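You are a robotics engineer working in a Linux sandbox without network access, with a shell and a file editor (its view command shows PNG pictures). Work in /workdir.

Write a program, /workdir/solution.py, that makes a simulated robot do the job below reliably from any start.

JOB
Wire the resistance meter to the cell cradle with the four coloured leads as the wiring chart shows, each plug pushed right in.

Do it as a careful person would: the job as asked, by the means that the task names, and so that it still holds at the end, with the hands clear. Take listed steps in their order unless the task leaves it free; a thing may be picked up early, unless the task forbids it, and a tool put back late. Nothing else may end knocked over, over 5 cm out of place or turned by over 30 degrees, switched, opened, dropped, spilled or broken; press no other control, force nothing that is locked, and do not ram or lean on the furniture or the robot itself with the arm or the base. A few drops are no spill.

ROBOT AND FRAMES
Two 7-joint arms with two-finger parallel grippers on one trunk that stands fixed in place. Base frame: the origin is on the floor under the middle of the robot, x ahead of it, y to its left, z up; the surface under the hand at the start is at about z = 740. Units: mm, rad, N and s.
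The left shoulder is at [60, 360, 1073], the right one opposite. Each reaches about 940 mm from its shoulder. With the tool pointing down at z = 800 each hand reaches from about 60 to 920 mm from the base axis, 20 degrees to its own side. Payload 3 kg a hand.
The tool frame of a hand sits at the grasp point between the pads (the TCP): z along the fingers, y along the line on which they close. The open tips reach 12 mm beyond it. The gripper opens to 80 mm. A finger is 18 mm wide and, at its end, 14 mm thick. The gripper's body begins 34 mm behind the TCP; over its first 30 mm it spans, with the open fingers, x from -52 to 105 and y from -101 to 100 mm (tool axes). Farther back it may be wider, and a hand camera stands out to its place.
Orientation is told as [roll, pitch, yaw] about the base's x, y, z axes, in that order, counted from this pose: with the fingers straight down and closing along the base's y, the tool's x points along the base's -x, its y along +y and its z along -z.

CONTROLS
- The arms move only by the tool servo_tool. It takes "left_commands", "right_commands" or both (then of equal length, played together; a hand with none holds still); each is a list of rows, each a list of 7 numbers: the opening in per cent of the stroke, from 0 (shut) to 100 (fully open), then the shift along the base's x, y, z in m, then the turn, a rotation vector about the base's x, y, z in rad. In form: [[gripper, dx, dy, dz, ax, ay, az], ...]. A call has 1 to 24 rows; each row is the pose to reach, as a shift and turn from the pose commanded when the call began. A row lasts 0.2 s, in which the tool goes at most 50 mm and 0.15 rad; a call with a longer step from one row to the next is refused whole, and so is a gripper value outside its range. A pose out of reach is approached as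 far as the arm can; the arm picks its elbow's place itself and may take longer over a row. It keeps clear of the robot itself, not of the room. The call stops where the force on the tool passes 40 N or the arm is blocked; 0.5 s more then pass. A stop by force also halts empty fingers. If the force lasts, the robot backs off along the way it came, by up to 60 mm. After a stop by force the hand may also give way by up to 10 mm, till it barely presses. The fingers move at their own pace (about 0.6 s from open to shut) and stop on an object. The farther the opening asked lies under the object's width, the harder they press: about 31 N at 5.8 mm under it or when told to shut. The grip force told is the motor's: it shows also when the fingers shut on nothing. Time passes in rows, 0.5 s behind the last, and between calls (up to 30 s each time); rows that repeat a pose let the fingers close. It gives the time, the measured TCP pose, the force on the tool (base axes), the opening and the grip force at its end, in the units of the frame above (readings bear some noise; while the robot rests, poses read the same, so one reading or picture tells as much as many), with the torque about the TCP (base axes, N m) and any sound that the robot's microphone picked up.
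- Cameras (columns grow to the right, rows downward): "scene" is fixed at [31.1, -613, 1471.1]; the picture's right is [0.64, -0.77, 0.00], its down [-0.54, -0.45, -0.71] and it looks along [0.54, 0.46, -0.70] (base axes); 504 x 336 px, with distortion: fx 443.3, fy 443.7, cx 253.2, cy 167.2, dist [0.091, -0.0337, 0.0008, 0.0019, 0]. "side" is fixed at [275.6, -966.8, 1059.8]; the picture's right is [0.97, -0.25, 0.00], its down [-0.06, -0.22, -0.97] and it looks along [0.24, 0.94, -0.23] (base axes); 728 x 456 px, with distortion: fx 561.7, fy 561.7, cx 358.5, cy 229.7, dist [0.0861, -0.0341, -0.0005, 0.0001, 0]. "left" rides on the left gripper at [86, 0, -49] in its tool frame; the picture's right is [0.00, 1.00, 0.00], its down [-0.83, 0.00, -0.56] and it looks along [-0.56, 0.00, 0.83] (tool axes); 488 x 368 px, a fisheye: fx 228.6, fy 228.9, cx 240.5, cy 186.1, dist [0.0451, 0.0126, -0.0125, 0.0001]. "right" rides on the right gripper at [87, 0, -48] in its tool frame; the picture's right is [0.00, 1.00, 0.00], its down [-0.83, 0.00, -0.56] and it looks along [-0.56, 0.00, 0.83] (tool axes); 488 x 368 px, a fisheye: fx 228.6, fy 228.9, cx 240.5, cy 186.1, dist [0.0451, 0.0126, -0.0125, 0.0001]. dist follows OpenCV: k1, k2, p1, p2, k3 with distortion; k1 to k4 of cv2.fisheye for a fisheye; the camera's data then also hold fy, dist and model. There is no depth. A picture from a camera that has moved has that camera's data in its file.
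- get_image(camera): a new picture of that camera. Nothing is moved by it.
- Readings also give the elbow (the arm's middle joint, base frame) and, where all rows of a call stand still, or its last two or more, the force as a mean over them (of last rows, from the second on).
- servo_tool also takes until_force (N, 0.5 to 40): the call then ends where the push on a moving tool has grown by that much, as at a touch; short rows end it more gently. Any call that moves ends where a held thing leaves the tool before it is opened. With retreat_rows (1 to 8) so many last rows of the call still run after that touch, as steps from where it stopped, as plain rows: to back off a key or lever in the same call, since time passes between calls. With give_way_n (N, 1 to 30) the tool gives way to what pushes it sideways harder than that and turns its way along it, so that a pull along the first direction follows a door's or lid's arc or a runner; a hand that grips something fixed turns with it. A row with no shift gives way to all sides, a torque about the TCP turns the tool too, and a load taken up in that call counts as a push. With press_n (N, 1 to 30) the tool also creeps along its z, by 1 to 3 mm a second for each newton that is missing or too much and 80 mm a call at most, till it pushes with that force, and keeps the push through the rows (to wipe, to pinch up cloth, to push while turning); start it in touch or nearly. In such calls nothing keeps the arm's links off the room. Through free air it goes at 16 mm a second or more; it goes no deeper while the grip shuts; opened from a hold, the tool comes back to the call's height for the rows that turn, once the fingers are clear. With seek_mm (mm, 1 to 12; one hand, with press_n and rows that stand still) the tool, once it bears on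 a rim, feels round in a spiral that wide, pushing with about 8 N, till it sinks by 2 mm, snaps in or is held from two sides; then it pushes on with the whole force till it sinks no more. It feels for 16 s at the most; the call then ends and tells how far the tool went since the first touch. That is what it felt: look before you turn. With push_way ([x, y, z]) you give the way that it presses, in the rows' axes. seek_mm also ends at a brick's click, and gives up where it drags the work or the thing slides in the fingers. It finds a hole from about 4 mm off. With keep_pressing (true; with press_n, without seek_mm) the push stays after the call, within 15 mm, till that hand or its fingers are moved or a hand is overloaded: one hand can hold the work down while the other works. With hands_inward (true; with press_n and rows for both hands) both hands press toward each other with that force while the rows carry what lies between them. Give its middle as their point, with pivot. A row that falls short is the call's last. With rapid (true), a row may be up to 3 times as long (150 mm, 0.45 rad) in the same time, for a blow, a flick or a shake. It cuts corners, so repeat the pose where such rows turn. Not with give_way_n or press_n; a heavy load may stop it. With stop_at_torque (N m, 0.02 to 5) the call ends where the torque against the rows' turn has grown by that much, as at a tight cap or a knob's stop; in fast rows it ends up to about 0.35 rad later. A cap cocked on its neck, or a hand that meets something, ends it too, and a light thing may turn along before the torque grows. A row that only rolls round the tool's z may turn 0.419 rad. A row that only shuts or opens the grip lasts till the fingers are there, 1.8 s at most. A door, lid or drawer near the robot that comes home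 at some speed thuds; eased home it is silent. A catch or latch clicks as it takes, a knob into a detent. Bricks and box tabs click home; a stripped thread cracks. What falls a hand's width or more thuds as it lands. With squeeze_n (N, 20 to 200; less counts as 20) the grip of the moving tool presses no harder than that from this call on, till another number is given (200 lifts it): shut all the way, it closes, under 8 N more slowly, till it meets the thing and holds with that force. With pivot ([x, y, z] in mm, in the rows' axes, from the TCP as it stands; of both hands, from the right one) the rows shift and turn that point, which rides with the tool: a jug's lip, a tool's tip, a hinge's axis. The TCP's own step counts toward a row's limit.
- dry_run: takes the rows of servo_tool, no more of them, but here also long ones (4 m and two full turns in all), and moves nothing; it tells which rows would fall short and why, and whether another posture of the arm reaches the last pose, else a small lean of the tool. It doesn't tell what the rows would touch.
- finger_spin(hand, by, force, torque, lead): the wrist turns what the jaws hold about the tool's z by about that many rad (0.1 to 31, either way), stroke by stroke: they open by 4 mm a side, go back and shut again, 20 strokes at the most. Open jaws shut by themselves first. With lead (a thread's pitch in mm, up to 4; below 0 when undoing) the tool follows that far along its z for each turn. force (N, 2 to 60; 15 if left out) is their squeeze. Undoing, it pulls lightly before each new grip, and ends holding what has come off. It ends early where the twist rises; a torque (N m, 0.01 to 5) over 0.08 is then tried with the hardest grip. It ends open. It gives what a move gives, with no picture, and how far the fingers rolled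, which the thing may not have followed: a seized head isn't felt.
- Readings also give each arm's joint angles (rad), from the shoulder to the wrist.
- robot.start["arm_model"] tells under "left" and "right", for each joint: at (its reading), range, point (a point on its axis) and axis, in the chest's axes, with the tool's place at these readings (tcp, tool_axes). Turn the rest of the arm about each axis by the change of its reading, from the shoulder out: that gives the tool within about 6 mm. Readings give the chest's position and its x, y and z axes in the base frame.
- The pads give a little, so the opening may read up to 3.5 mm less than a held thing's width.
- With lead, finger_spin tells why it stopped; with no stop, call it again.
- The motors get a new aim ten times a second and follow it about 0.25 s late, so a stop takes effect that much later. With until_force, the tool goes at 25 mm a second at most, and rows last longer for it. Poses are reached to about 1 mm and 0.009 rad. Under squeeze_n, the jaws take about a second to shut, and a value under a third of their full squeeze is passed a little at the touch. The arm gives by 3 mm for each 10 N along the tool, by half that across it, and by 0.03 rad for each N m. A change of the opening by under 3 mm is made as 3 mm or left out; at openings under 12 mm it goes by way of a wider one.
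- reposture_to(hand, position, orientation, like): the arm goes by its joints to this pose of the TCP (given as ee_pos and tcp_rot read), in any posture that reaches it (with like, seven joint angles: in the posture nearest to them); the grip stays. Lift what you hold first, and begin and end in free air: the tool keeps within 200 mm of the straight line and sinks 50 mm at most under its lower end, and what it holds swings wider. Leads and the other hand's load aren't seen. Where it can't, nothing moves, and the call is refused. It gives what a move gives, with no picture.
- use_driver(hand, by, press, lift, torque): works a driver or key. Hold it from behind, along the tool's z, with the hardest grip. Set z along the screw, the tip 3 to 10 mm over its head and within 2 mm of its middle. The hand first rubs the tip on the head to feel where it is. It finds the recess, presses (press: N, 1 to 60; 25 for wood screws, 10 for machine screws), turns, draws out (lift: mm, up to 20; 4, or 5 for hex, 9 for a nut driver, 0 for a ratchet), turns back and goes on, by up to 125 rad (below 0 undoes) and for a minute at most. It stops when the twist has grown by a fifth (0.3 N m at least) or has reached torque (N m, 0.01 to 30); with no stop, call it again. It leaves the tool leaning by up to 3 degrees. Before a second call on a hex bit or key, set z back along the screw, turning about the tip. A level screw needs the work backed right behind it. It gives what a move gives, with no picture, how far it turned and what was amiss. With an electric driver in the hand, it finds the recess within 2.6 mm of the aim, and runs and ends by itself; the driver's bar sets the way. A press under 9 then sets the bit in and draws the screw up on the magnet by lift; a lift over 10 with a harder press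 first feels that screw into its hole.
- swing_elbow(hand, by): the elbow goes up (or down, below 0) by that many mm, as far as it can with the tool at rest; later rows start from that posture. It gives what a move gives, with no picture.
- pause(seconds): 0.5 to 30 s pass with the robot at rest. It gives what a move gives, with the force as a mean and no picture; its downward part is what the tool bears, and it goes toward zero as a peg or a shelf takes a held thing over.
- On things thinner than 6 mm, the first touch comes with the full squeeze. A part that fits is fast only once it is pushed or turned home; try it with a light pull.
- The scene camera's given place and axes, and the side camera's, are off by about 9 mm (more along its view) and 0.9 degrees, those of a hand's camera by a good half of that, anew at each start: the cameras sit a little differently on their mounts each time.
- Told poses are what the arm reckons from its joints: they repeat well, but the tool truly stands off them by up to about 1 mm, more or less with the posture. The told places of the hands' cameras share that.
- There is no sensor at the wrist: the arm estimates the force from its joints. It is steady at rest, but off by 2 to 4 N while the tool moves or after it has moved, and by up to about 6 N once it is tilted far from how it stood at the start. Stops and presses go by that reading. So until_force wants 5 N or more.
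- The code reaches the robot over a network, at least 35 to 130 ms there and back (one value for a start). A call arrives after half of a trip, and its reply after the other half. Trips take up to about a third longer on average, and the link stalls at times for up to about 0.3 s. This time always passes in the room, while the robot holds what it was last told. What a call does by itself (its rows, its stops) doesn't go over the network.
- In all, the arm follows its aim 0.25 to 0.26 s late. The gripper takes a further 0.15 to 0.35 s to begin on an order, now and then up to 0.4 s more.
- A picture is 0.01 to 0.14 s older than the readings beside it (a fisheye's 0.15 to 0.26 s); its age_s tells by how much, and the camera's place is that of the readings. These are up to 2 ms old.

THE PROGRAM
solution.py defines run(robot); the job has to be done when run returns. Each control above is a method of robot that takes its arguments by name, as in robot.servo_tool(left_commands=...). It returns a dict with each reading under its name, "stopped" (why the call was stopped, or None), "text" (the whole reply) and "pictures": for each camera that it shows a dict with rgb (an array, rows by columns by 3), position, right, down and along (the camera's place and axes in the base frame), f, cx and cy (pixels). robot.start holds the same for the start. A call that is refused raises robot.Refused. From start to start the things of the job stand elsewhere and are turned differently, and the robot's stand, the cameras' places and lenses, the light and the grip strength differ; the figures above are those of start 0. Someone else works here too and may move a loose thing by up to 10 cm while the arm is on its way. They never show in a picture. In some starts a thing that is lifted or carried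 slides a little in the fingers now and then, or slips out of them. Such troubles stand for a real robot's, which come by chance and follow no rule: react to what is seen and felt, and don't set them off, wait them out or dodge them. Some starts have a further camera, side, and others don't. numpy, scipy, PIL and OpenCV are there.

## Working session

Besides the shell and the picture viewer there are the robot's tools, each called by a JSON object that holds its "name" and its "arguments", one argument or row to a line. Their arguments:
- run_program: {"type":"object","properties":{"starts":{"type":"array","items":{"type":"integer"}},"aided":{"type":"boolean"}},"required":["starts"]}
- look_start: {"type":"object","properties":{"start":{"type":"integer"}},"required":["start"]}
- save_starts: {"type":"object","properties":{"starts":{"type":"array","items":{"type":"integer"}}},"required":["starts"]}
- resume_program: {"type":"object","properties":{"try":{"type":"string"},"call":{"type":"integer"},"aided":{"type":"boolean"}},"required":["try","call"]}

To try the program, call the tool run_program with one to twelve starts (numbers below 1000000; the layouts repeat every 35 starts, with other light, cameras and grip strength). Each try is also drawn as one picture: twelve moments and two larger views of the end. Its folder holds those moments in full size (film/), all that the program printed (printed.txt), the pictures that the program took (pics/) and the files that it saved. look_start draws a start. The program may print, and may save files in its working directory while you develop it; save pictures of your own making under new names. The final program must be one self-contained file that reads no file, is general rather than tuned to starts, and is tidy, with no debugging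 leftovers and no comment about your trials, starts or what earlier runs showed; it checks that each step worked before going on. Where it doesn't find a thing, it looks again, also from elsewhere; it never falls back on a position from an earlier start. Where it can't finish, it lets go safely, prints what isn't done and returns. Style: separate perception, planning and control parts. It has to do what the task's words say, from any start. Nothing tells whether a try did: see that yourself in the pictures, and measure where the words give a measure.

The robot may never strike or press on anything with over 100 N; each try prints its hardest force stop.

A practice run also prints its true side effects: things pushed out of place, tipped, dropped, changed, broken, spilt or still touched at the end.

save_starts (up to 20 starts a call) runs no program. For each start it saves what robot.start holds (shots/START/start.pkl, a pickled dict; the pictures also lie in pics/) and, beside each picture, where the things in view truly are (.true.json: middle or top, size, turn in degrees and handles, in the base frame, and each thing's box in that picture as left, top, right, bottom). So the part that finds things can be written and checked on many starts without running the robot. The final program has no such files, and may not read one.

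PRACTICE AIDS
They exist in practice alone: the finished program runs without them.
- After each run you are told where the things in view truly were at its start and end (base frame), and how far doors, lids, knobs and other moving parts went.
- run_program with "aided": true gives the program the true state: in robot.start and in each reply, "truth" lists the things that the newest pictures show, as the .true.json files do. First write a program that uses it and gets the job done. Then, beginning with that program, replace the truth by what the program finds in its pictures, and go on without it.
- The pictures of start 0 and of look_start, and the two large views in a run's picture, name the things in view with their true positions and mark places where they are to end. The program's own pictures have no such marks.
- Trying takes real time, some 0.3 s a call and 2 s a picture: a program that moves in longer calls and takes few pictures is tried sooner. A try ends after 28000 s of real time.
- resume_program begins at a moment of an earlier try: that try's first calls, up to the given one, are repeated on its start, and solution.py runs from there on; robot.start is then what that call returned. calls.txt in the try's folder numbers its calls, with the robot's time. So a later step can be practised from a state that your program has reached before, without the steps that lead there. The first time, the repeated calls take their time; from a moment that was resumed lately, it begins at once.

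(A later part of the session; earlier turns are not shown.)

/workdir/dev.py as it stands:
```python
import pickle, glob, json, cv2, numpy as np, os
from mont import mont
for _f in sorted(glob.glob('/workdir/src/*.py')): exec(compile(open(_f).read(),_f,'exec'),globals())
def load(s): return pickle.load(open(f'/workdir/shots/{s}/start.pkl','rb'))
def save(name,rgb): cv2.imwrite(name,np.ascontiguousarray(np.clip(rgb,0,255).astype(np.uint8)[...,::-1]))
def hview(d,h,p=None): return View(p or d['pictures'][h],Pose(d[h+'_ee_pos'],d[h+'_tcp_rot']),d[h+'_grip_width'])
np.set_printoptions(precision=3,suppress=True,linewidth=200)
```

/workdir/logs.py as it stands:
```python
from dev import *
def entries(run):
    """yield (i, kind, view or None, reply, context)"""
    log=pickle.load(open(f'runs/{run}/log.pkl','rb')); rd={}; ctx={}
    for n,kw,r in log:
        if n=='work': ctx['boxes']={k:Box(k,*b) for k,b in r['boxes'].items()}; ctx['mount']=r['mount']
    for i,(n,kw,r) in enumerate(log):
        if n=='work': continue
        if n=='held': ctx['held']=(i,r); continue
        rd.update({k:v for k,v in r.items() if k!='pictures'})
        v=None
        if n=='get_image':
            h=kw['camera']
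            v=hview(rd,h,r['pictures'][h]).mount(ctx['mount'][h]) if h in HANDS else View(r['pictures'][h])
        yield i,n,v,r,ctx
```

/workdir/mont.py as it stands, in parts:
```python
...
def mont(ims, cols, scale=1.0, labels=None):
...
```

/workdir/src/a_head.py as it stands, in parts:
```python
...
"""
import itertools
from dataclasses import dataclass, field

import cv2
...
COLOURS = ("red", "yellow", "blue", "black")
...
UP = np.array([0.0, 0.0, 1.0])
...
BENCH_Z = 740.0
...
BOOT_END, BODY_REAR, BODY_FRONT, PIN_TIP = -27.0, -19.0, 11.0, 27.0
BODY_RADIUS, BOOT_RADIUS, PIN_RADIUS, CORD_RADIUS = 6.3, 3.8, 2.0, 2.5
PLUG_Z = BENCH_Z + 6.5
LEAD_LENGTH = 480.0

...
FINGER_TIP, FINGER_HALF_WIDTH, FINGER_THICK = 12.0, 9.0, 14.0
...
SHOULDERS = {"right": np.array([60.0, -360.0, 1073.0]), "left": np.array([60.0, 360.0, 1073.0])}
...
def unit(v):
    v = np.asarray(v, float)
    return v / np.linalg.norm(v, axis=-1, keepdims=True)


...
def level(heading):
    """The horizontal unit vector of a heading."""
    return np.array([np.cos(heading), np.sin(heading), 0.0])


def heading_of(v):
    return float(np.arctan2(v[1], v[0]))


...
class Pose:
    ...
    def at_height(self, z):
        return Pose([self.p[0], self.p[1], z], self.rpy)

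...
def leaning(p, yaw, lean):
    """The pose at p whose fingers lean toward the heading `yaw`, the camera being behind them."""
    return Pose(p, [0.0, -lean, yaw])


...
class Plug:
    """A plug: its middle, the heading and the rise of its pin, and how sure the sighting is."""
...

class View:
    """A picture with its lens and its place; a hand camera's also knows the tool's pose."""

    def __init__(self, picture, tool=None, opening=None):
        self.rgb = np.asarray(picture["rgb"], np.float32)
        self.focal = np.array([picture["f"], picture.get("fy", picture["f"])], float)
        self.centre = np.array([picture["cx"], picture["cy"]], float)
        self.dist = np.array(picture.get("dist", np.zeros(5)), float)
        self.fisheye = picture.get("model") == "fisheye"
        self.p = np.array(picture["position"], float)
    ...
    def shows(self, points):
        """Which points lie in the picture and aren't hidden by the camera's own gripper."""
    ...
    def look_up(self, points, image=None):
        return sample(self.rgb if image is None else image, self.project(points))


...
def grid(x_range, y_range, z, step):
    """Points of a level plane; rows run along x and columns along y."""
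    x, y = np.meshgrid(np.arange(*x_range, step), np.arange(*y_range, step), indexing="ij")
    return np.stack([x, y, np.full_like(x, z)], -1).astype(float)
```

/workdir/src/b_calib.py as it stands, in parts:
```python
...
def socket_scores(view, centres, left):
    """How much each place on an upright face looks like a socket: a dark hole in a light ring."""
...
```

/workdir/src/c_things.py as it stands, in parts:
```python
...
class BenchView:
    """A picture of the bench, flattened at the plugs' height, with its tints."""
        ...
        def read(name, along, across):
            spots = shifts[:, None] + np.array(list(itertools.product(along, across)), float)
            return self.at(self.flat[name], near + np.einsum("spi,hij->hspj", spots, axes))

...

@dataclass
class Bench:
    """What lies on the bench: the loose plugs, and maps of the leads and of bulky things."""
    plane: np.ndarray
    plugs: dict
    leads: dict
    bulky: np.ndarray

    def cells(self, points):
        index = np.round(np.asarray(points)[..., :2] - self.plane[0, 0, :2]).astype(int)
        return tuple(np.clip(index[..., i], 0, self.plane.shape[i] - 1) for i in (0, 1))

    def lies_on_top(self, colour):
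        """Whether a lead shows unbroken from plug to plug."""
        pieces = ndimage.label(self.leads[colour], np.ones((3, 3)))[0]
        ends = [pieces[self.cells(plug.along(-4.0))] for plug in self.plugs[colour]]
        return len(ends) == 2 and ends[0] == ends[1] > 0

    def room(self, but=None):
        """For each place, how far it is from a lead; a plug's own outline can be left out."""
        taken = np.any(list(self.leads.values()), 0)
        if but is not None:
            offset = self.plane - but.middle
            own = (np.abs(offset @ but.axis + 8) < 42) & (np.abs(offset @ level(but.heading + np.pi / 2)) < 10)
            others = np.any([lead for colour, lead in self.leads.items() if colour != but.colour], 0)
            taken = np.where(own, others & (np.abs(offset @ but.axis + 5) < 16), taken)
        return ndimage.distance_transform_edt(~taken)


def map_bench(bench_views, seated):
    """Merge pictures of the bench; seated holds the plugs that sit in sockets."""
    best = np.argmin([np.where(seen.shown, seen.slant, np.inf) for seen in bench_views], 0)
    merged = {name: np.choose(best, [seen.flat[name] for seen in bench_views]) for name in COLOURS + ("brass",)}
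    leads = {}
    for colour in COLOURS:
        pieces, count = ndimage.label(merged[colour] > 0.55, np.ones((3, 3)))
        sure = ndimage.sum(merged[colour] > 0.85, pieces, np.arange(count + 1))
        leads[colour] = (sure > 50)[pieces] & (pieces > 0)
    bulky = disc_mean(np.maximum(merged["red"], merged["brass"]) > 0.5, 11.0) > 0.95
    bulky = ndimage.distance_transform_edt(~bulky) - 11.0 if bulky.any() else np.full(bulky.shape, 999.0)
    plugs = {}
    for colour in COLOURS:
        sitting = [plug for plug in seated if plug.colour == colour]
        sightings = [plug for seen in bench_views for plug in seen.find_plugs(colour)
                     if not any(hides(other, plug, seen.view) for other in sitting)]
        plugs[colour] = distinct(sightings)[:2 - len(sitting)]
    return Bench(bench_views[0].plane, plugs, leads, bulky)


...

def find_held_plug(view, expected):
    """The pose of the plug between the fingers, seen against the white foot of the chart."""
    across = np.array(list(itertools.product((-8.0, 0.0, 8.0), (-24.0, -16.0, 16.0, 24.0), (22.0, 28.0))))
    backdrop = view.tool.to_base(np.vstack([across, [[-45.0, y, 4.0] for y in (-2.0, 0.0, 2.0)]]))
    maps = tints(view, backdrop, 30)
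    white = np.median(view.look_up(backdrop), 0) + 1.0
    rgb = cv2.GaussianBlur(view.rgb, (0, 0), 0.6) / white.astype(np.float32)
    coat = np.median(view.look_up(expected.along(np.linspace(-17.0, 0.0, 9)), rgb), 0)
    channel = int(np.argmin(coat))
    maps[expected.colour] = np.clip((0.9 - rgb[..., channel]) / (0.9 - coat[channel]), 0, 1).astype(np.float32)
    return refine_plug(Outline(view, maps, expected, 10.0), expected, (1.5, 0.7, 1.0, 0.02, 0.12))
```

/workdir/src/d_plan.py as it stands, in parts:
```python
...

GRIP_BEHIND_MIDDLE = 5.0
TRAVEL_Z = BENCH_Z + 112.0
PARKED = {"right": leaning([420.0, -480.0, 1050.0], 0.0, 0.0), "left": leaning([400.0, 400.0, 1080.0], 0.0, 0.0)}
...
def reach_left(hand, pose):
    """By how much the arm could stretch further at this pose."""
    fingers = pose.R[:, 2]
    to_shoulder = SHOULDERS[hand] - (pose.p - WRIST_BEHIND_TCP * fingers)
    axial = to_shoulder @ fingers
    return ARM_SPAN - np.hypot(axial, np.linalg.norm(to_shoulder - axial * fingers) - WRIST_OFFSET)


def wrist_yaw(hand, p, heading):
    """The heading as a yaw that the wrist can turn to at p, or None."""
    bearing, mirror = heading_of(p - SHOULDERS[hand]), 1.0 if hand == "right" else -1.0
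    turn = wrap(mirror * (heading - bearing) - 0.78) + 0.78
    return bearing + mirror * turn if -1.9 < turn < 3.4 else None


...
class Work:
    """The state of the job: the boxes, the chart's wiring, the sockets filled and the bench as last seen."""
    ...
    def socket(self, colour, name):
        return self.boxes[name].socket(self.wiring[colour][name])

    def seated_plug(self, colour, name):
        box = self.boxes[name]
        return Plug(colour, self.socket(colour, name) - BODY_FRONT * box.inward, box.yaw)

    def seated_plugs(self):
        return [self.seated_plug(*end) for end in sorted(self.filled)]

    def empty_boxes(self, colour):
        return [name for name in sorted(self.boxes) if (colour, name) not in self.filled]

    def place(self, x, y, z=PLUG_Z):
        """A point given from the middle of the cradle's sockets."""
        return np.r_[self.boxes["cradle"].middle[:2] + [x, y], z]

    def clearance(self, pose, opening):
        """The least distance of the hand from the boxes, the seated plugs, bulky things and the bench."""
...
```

View /workdir/v/a.png

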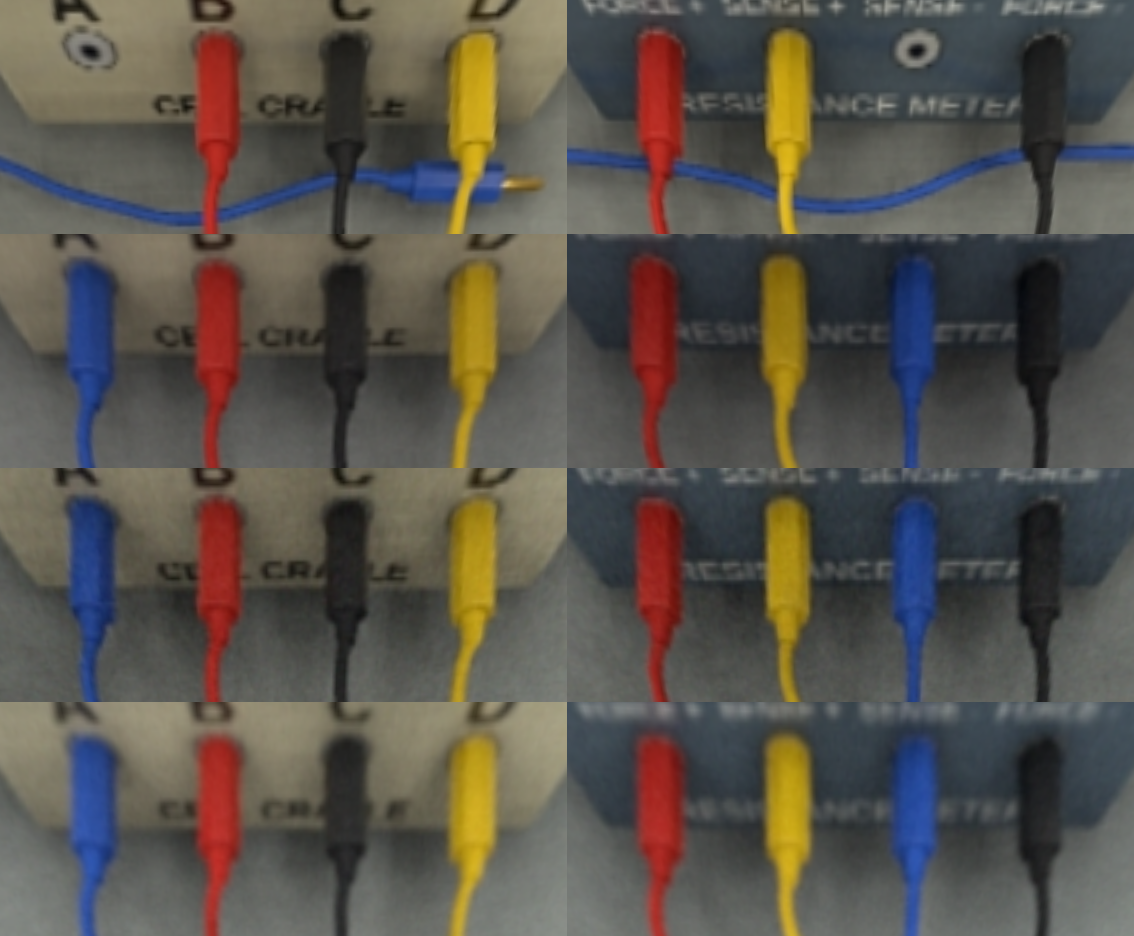

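```bash
cd /workdir && python - <<'E'
p='src/c_things.py'; s=open(p).read()
a=s.index('def find_held_plug')
s=s[:a]+'''def standing_out(view, maps, plug):
    """How far a plug stands out from its place at home in a socket, by its rear edge; None if it isn't there."""
    side, step = level(plug.heading + np.pi / 2), 0.5
    along = np.arange(BODY_REAR + 5.0, BODY_REAR - 22.0, -step)
    plane = plug.along(along)[:, None] + np.arange(-9.0, 9.1, step)[:, None] * side
    widths = view.look_up(plane, maps[plug.colour]).sum(1) * step
    body = np.median(widths[:8])
    if body < 1.3 * BODY_RADIUS or socket_scores(view, plug.along(BODY_FRONT), side) > 0.25:
        return None
    length = np.minimum.accumulate(np.clip((widths / body - 0.6) / 0.35, 0, 1)).sum() * step
    sight = plug.along(BODY_REAR) - view.p
    return float(length - 5.0 - 1.0 - 0.8 * BODY_RADIUS * abs(sight @ plug.axis / sight[2]))
'''
open(p,'w').write(s)
E
cat > t21.py <<'E'
from logs import *
import sys
W={'red':{'meter':0,'cradle':1},'yellow':{'meter':1,'cradle':3},'blue':{'meter':2,'cradle':0},'black':{'meter':3,'cradle':2}}
for run in sys.argv[1:]:
    V=[(v,r,ctx) for i,n,v,r,ctx in entries(run) if v is not None and v.tool is not None][-5:-3]
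    out=[]
    for (v,r,ctx),n in zip(V,('cradle','meter')):
        w=Work(ctx['boxes'],W); b=w.boxes[n]
        seen=BenchView(v,w.boxes)
        for c in COLOURS:
            p=w.seated_plug(c,n)
            T=[t for t in r.get('truth',[]) if t['name']==c+' plug' and np.linalg.norm(t['centre']-p.middle)<12]
            o=standing_out(v,seen.tints,p)
            out.append(f"{c[:3]} {'None' if o is None else round(o,1)}/{T and round((T[0]['centre'][0]-624+25)%50-25)} s{socket_scores(v,p.along(BODY_FRONT),b.left):.2f}")
    print(run,' | '.join(out))
E
python t21.py 012_start2 012_start33 012_start4 012_start18 012_start31 011_start0 011_start10 010_start10
```

```text
012_start2 red -2.0/0 s-0.14 | yel -2.3/0 s-0.18 | blu None/[] s1.07 | bla -0.8/0 s0.05 | red -2.5/0 s-0.25 | yel -2.0/0 s-0.13 | blu None/[] s1.28 | bla -3.1/0 s-0.05
012_start33 red -3.4/0 s-0.15 | yel -3.3/0 s-0.18 | blu -3.5/0 s-0.14 | bla -3.8/0 s-0.08 | red -3.7/0 s-0.18 | yel -4.1/0 s-0.19 | blu -4.1/0 s-0.17 | bla -4.7/0 s-0.29
012_start4 red -3.0/0 s-0.17 | yel -2.5/0 s-0.15 | blu -2.2/0 s-0.29 | bla -3.2/0 s-0.09 | red -2.6/0 s-0.20 | yel -2.4/0 s-0.18 | blu -2.3/0 s-0.23 | bla -1.8/0 s-0.34
012_start18 red -2.4/0 s-0.07 | yel -2.1/0 s-0.16 | blu -2.0/0 s-0.09 | bla -1.9/0 s0.06 | red -1.9/0 s-0.15 | yel -1.4/0 s-0.11 | blu -2.1/0 s-0.11 | bla -1.3/0 s-0.07
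012_start31 red -2.3/0 s-0.29 | yel -2.2/0 s-0.17 | blu -2.3/0 s-0.18 | bla -2.2/0 s-0.05 | red -2.2/0 s-0.22 | yel -2.2/0 s-0.18 | blu -2.3/0 s-0.22 | bla -3.1/0 s-0.31
011_start0 red -1.2/0 s-0.20 | yel -1.0/0 s-0.08 | blu None/0 s0.00 | bla -1.5/0 s-0.28 | red None/0 s0.00 | yel -1.0/0 s-0.25 | blu -0.3/-1 s-0.16 | bla 0.4/-1 s-0.15
011_start10 red -1.1/0 s-0.12 | yel -0.6/0 s-0.12 | blu None/0 s0.00 | bla -1.6/0 s-0.16 | red None/0 s0.00 | yel 0.2/-1 s-0.22 | blu -1.0/0 s-0.17 | bla -0.9/0 s-0.32
010_start10 red 3.0/-5 s0.19 | yel -1.4/0 s-0.11 | blu None/0 s0.00 | bla -2.0/0 s-0.05 | red None/0 s0.00 | yel None/-4 s0.34 | blu 5.6/-7 s0.17 | bla -0.9/0 s-0.17
```

```bash
cd /workdir && cp -r src src_v1 && python - <<'E'
p='src/c_things.py'; s=open(p).read()
s=s.replace('''    if body < 1.3 * BODY_RADIUS or socket_scores(view, plug.along(BODY_FRONT), side) > 0.25:
''','''    if body < 1.3 * BODY_RADIUS:
''').replace("return float(length - 5.0 - 1.0 - 0.8 * BODY_RADIUS * abs(sight @ plug.axis / sight[2]))","return float(length - 5.0 - 0.6 * BODY_RADIUS * abs(sight @ plug.axis / sight[2]))")
a=s.index('    def room(self'); b=s.index('def map_bench')
s=s[:a]+'''    def room(self, colours):
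        """For each place, how far it is from the nearest of these leads."""
        taken = np.any([self.leads[colour] for colour in colours], 0)
        return ndimage.distance_transform_edt(~taken) if taken.any() else np.full(self.bulky.shape, 999.0)

    def cord_holds(self, colour):
        """Holds along a lead's cord, wherever it shows as a thin, straight stretch."""
        points, holds = self.plane[self.leads[colour]], []
        for seed in points[::7]:
            stretch = points[np.linalg.norm(points - seed, axis=1) < 13.0]
            middle = stretch.mean(0) - (BODY_RADIUS - CORD_RADIUS) * UP
            if len(stretch) < 30 or any(np.linalg.norm(hold.point - middle) < 10.0 for hold in holds):
                continue
            spreads, axes = np.linalg.eigh(np.cov(stretch[:, :2].T))
            if spreads[0] < 5.0 and spreads[1] > 35.0:
                holds.append(Hold(colour, middle, heading_of(axes[:, 1])))
        return holds


'''+s[b:]
open(p,'w').write(s)

p='src/a_head.py'; s=open(p).read()
s=s.replace('''class View:
''','''@dataclass
class Hold:
    """A place where a lead can be taken, with the lead's heading there: on a plug's body, or on the cord."""
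    colour: str
    point: np.ndarray
    heading: float
    plug: Plug = None

    @classmethod
    def on(cls, plug):
        return cls(plug.colour, plug.along(GRIP_ON_BODY), plug.heading, plug)

    @property
    def radius(self):
        return BODY_RADIUS if self.plug else CORD_RADIUS


class View:
''').replace("PLUG_Z = BENCH_Z + 6.5\n","GRIP_ON_BODY = -5.0\nPLUG_Z = BENCH_Z + 6.5\n").replace("import itertools\n","import itertools\nfrom contextlib import suppress\n")
open(p,'w').write(s)

p='src/d_plan.py'; s=open(p).read()
s=s.replace("GRIP_BEHIND_MIDDLE = 5.0\n","")
s=s.replace('''    def place(self, x''','''    def tether(self, colour):
        """The socket by which a lead is fast, or None."""
        return next((self.socket(colour, name) for name in self.boxes if (colour, name) in self.filled), None)

    def place(self, x''')
a=s.index('@dataclass\nclass Grasp')
s=s[:a]+'''@dataclass
class Grasp:
    """A way to take a lead. One that is `ready` holds a plug so that it can go straight into a socket."""
    hand: str
    hold: Hold
    pose: Pose
    opening: float
    ready: bool
    cost: float


@dataclass
class Step:
    """Take a lead, then put its plug into a box or lay it at a spot; on the way, maybe draw its tail clear."""
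    grasp: Grasp
    box: str = None
    spot: np.ndarray = None
    tail_pull: np.ndarray = None


# ----------------------------------------------------------------------- grasps

# Grasps that only serve to move a lead: hand, turn from the lead's heading, lean, cost.
MOVING_GRASPS = (("right", 0.0, 0.2, 6.0), ("right", 0.0, -0.45, 6.0), ("right", np.pi, 0.0, 7.0),
                 ("right", np.pi, 0.3, 7.0), ("right", np.pi, -0.45, 7.0), ("left", 0.0, 0.1, 8.0),
                 ("left", 0.0, -0.45, 8.5), ("left", np.pi, 0.2, 9.0), ("left", np.pi, -0.45, 9.0))
SKEWS = (0.0, -0.2, 0.2, -0.4, 0.4, -0.55, 0.55)
RISKY = 15.0


def grip_pose(point, yaw, lean):
    """The pose that holds something at a point just over the bench, with the finger tips just off the bench."""
    z = BENCH_Z + 0.7 + FINGER_TIP * np.cos(lean) + FINGER_HALF_WIDTH * abs(np.sin(lean))
    return leaning(point - (z - point[2]) * np.tan(lean) * level(yaw), yaw, lean).at_height(z)


def plugging_lean(work, colour, name):
    """The least lean with which the right arm gets to a socket with ease."""
    box = work.boxes[name]
    at = work.socket(colour, name) - 16.0 * box.inward + 8.0 * UP
    return next((lean for lean in (0.2, 0.25) if reach_left("right", leaning(at, box.yaw, lean)) > 18), 0.3)


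def crowding(work, bench, hold, yaw, opening):
    """What it costs that other plugs and cords lie where the fingers come down and shut."""
    axes = np.array([level(yaw), level(yaw + np.pi / 2)]).T

    def gaps(points, half_span):
        beyond = np.abs((points - hold.point) @ axes) - [FINGER_HALF_WIDTH + 1.0, half_span]
        return np.linalg.norm(np.maximum(beyond, 0), axis=-1)

    span = opening / 2 + FINGER_THICK
    along = np.arange(BODY_REAR + 3.0, PIN_TIP, 3.0)
    radii = np.where(along < BODY_FRONT - 2.0, BODY_RADIUS, PIN_RADIUS)
    for plug in itertools.chain(*bench.plugs.values()):
        own = hold.plug and plug.colour == hold.colour and np.linalg.norm(plug.middle - hold.plug.middle) < 12
        if not own and (gaps(plug.along(along), span) - radii).min() < 1.0:
            return np.inf
    cost = 0.0
    for colour in set(COLOURS) - {hold.colour}:
        points = bench.plane[bench.leads[colour]]
        points = points[np.linalg.norm(points - hold.point, axis=1) < 60.0]
        if hold.plug:
            points = points[np.linalg.norm(points - hold.plug.along(BODY_FRONT + 9.0), axis=1) > 9.5]
        if work.tether(colour) is not None and np.sum(gaps(points, span) < 9.0) > 5:
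            cost += RISKY
        cost += 8.0 * (np.sum(gaps(points, opening / 2) == 0) > 5) + 2.5 * (np.sum(gaps(points, span) < 1.0) > 5)
    return cost


def plan_grasp(work, hold, lean=None, crowded=True):
    """The cheapest grasp at a hold, or None. With the lean that a plug's socket asks for, it may be a ready one."""
    ready = (("right", 0.0, lean, 0.0), ("right", 0.0, 0.3, 0.3)) if lean else ()
    failed = [grasp for grasp in work.failures if np.linalg.norm(grasp.hold.point - hold.point) < 15.0]
    best = None
    for (hand, turn, tilt, price), skew in itertools.product(ready + MOVING_GRASPS, SKEWS):
        cost = price + 3 * abs(skew) + 2.5 * len(failed)
        yaw = wrist_yaw(hand, hold.point, hold.heading + turn + skew)
        if yaw is None or (best and best.cost <= cost):
            continue
        pose, opening = grip_pose(hold.point, yaw, tilt), 2 * hold.radius + 8.4 + 22.0 * abs(skew)
        if min(reach_left(hand, pose), reach_left(hand, pose.at_height(TRAVEL_Z))) < 0:
            continue
        gap = work.clearance(pose, opening)
        if gap < 3.0:
            continue
        cost += 0.15 * max(9.0 - gap, 0) + (crowding(work, work.bench, hold, yaw, opening) if crowded else 0.0)
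        cost += sum(2.0 for grasp in failed if grasp.hand == hand and np.abs(grasp.pose.rpy - pose.rpy).max() < 0.1)
        if cost < (best.cost if best else np.inf):
            best = Grasp(hand, hold, pose, opening, price < 1, cost)
    return best


def plan_cord_grasp(work, colour, toward, worth):
    """The cheapest grasp on a lead's cord, headed toward a point; worth(point) tells a place's own cost."""
    best, tether = None, work.tether(colour)
    for hold in sorted(work.bench.cord_holds(colour), key=lambda hold: worth(hold.point)):
        if not np.isfinite(worth(hold.point)) or (best and best.cost <= worth(hold.point) + 6.0):
            break
        if tether is not None and np.linalg.norm(hold.point - tether) < 140.0:
            continue
        hold.heading += np.pi * (level(hold.heading) @ (toward - hold.point) < 0)
        grasp = plan_grasp(work, hold)
        if grasp is not None:
            grasp.cost += worth(hold.point)
            best = grasp if best is None or grasp.cost < best.cost else best
    return best


def lies_well(work, plug):
    """Whether a plug will be easy to take even after its cord has tugged at it."""
    tugged = Plug(plug.colour, plug.along(-45.0), plug.heading)
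    grasps = [plan_grasp(work, Hold.on(p), 0.2, crowded=False) for p in (plug, tugged)]
    return all(grasp is not None and grasp.ready and grasp.cost < 2.5 for grasp in grasps)


# ----------------------------------------------------------------------- steps

def free_spot(work, plug, near=None):
    """A place close to a plug, or to `near`, where that plug would lie clear and be easy to take again."""
    bench, others = work.bench, [colour for colour in COLOURS if colour != plug.colour]
    fast = [colour for colour in others if work.tether(colour) is not None]
    room = np.minimum(bench.room(others), bench.room(fast) - 15.0) if fast else bench.room(others)
    spots = grid((-250.0, -129.0), (-160.0, 400.0), 0.0, 5.0).reshape(-1, 3) + work.place(0, 0)
    outline = spots[:, None] + np.arange(-25.0, 26, 10)[:, None] * plug.axis
    cost = np.linalg.norm(spots - (plug.middle if near is None else near), axis=1)
    cost += 14.0 * np.clip(28.0 - room[bench.cells(outline)].min(1), 0, None)
    for other in itertools.chain(*(bench.plugs[colour] for colour in others)):
        cost += 3.0 * np.clip(75.0 - np.linalg.norm(spots - other.middle, axis=1), 0, None)
    cost += 10.0 * np.clip(np.linalg.norm((spots - SHOULDERS["right"])[:, :2], axis=1) - 745.0, 0, None)
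    if work.tether(plug.colour) is not None:
        cost += 10.0 * np.clip(np.linalg.norm(spots - work.tether(plug.colour), axis=1) - 0.8 * LEAD_LENGTH, 0, None)
    return spots[cost.argmin()]


def plan_tail_pull(work, tail):
    """Where to hold a lead up so that its other plug is drawn clear of the boxes."""
    middle = work.place(0, 128.0)
    near = np.array([tail.middle[0], np.clip(tail.middle[1], middle[1] - 230, middle[1] + 210), PLUG_Z])
    side = np.sign(tail.middle[1] - middle[1])
    spot = free_spot(work, Plug(tail.colour, tail.middle, 0.6 * side), near)
    return spot + 40.0 * unit(spot - tail.middle + 1e-6) + [0.0, 35.0 * side, LEAD_LENGTH - 50.0]


def plan_plug(work, plug, name, tail):
    """The step that gets a plug into a box, or else to where it can be taken for that; or None."""
    grasp = plan_grasp(work, Hold.on(plug), plugging_lean(work, plug.colour, name))
    if grasp is None or grasp.cost > 8.0:
        def worth(point):
            distance = np.linalg.norm(point - plug.middle)
            return 1.0 + 0.025 * distance if distance < 190.0 else np.inf
        grasps = [grasp, plan_cord_grasp(work, plug.colour, plug.middle, worth)]
        grasp = min((grasp for grasp in grasps if grasp), key=lambda grasp: grasp.cost, default=None)
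    if grasp is None:
        return None
    if not grasp.ready:
        return Step(grasp, spot=grasp.hold.point + free_spot(work, plug) - plug.middle)
    pull = plan_tail_pull(work, tail) if tail and not lies_well(work, tail) else None
    return Step(grasp, box=name, tail_pull=pull)


def plan_search(work, colour):
    """The step that draws a lead toward the middle of the bench, to bring a plug that doesn't show into view."""
    middle = work.place(-170.0, 128.0)
    ends = [plug.middle for plug in work.bench.plugs[colour] + work.seated_plugs() if plug.colour == colour]

    def worth(point):
        return max(8.0 - 0.02 * np.linalg.norm(point - (ends[0] if ends else middle)), 0.0)
    grasp = plan_cord_grasp(work, colour, middle, worth)
    if grasp is None:
        return None
    return Step(grasp, spot=grasp.hold.point + 90.0 * unit((middle - grasp.hold.point) * [1, 1, 0] + 1e-6))


def plan_lead(work, colour):
    """The next step for one lead, or None."""
    plugs = sorted(work.bench.plugs[colour], key=lambda plug: plug.middle[1])
    empty = sorted(work.empty_boxes(colour), key=lambda name: work.boxes[name].middle[1])
    if not plugs:
        return plan_search(work, colour)
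    if len(plugs) < len(empty):
        empty = [min(empty, key=lambda name: np.linalg.norm(work.socket(colour, name) - plugs[0].middle))]
    tails = plugs[::-1] if len(plugs) == 2 else [None]
    steps = [plan_plug(work, plug, name, tail) for plug, name, tail in zip(plugs, empty, tails)]
    return min((step for step in steps if step), default=None,
               key=lambda step: step.grasp.cost + 2.0 * (step.tail_pull is not None) + 0.3 * (step.box == "meter"))


def plan_step(work):
    """Finish a lead that is begun; else take the one closest to the boxes, which then sweeps no other along."""
    def urgency(colour):
        lead = work.bench.plane[work.bench.leads[colour]]
        nearness = lead[:, 0].mean() + 20.0 * work.bench.lies_on_top(colour) if len(lead) else 0.0
        return work.tether(colour) is not None, nearness

    risky = []
    for colour in sorted(filter(work.empty_boxes, COLOURS), key=urgency, reverse=True):
        step = plan_lead(work, colour)
        if step and step.grasp.cost < RISKY:
            return step
        risky += [step] if step else []
    return min(risky, key=lambda step: step.grasp.cost, default=None)

'''
open(p,'w').write(s)
E
cat > replan.py <<'E'
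"""replan.py run:call ... -> plan from the last survey before the call"""
from logs import *
import sys,time
W={'red':{'meter':0,'cradle':1},'yellow':{'meter':1,'cradle':3},'blue':{'meter':2,'cradle':0},'black':{'meter':3,'cradle':2}}
def state(run,c):
    V=[(i,v,r,ctx) for i,n,v,r,ctx in entries(run) if v is not None and v.tool is not None]
    S=[(v,r) for i,v,r,_ in V if i<c and abs(v.tool.p[2]-962)<3][-3:]
    w=Work(V[0][3]['boxes'],W)
    for col in COLOURS:
        for n in w.boxes:
            p=w.seated_plug(col,n)
            if any(t['name']==col+' plug' and np.linalg.norm(t['centre']-p.middle)<8 for v,r in S for t in r.get('truth',[])): w.filled.add((col,n))
    w.bench=map_bench([BenchView(v,w.boxes) for v,_ in S],w.seated_plugs())
    return w,[v for v,_ in S]
def draw(w,S,step):
    P=w.bench.plane
    best=np.argmin([np.where(v.shows(P),np.linalg.norm(P-v.p,axis=-1),1e9) for v in S],0)
    im=np.choose(best[...,None],[v.look_up(P) for v in S]).astype(np.uint8).copy()
    px=lambda p:tuple(int(a) for a in (p[:2]-P[0,0,:2])[::-1])
    if step:
        g=step.grasp
        for h in w.bench.cord_holds(g.hold.colour): cv2.circle(im,px(h.point),1,(255,255,255),-1)
        for sg in (-1,1):
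            q=[g.hold.point+a*level(g.pose.rpy[2])+sg*b*level(g.pose.rpy[2]+np.pi/2) for a,b in ((-9,g.opening/2),(9,g.opening/2),(9,g.opening/2+14),(-9,g.opening/2+14))]
            cv2.polylines(im,[np.array([px(p) for p in q])],True,(0,255,0),1)
        if step.spot is not None: cv2.arrowedLine(im,px(g.hold.point),px(step.spot),(255,0,255),1)
        if step.tail_pull is not None: cv2.circle(im,px(step.tail_pull),6,(0,255,255),1)
    return im[::-1,::-1]
def say(step):
    if not step: return None
    g=step.grasp; return f"{g.hold.colour} {g.hand} {'plug' if g.hold.plug else 'cord'} c{g.cost:.1f} {g.pose.rpy[1:].round(2)} {step.box} {step.spot} {step.tail_pull}"
if __name__=='__main__':
    ims=[]
    for arg in sys.argv[1:]:
        run,c=arg.split(':'); w,S=state(run,int(c)); t=time.time(); step=plan_step(w)
        print(arg,len(w.filled),say(step),f'{time.time()-t:.1f}s'); ims.append(draw(w,S,step))
    save('v/a.png',mont(ims,2,0.85))
E
python replan.py 012_start8:263 012_start31:108 012_start18:113 012_start8:171 012_start8:230 012_start2:21 012_start33:21 012_start8:21
```

```text
012_start8:263 7 black right cord c10.4 [-0.2   1.45] None [513.22  -24.318 742.7  ] None 1.7s
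012_start31:108 3 blue right cord c11.6 [-0.2  -1.08] None [ 608.31  -328.715  742.7  ] None 1.2s
012_start18:113 3 red right cord c11.0 [-0.2  -1.43] None [ 438.376 -177.762  742.7  ] None 1.0s
012_start8:171 4 black right plug c0.0 [-0.2  -1.57] cradle None None 0.0s
012_start8:230 6 black right plug c0.0 [-0.2  -1.05] cradle None [ 623.308  108.214 1176.5  ] 0.4s
012_start2:21 0 blue left cord c10.9 [0.45 1.49] None [632.75  -37.196 742.7  ] None 0.7s
012_start33:21 0 blue right cord c10.1 [0.45 2.03] None [548.839  68.92  742.7  ] None 0.6s
012_start8:21 0 blue right plug c1.8 [-0.3   1.77] meter None [ 623.3   -483.778 1176.5  ] 0.4s
```

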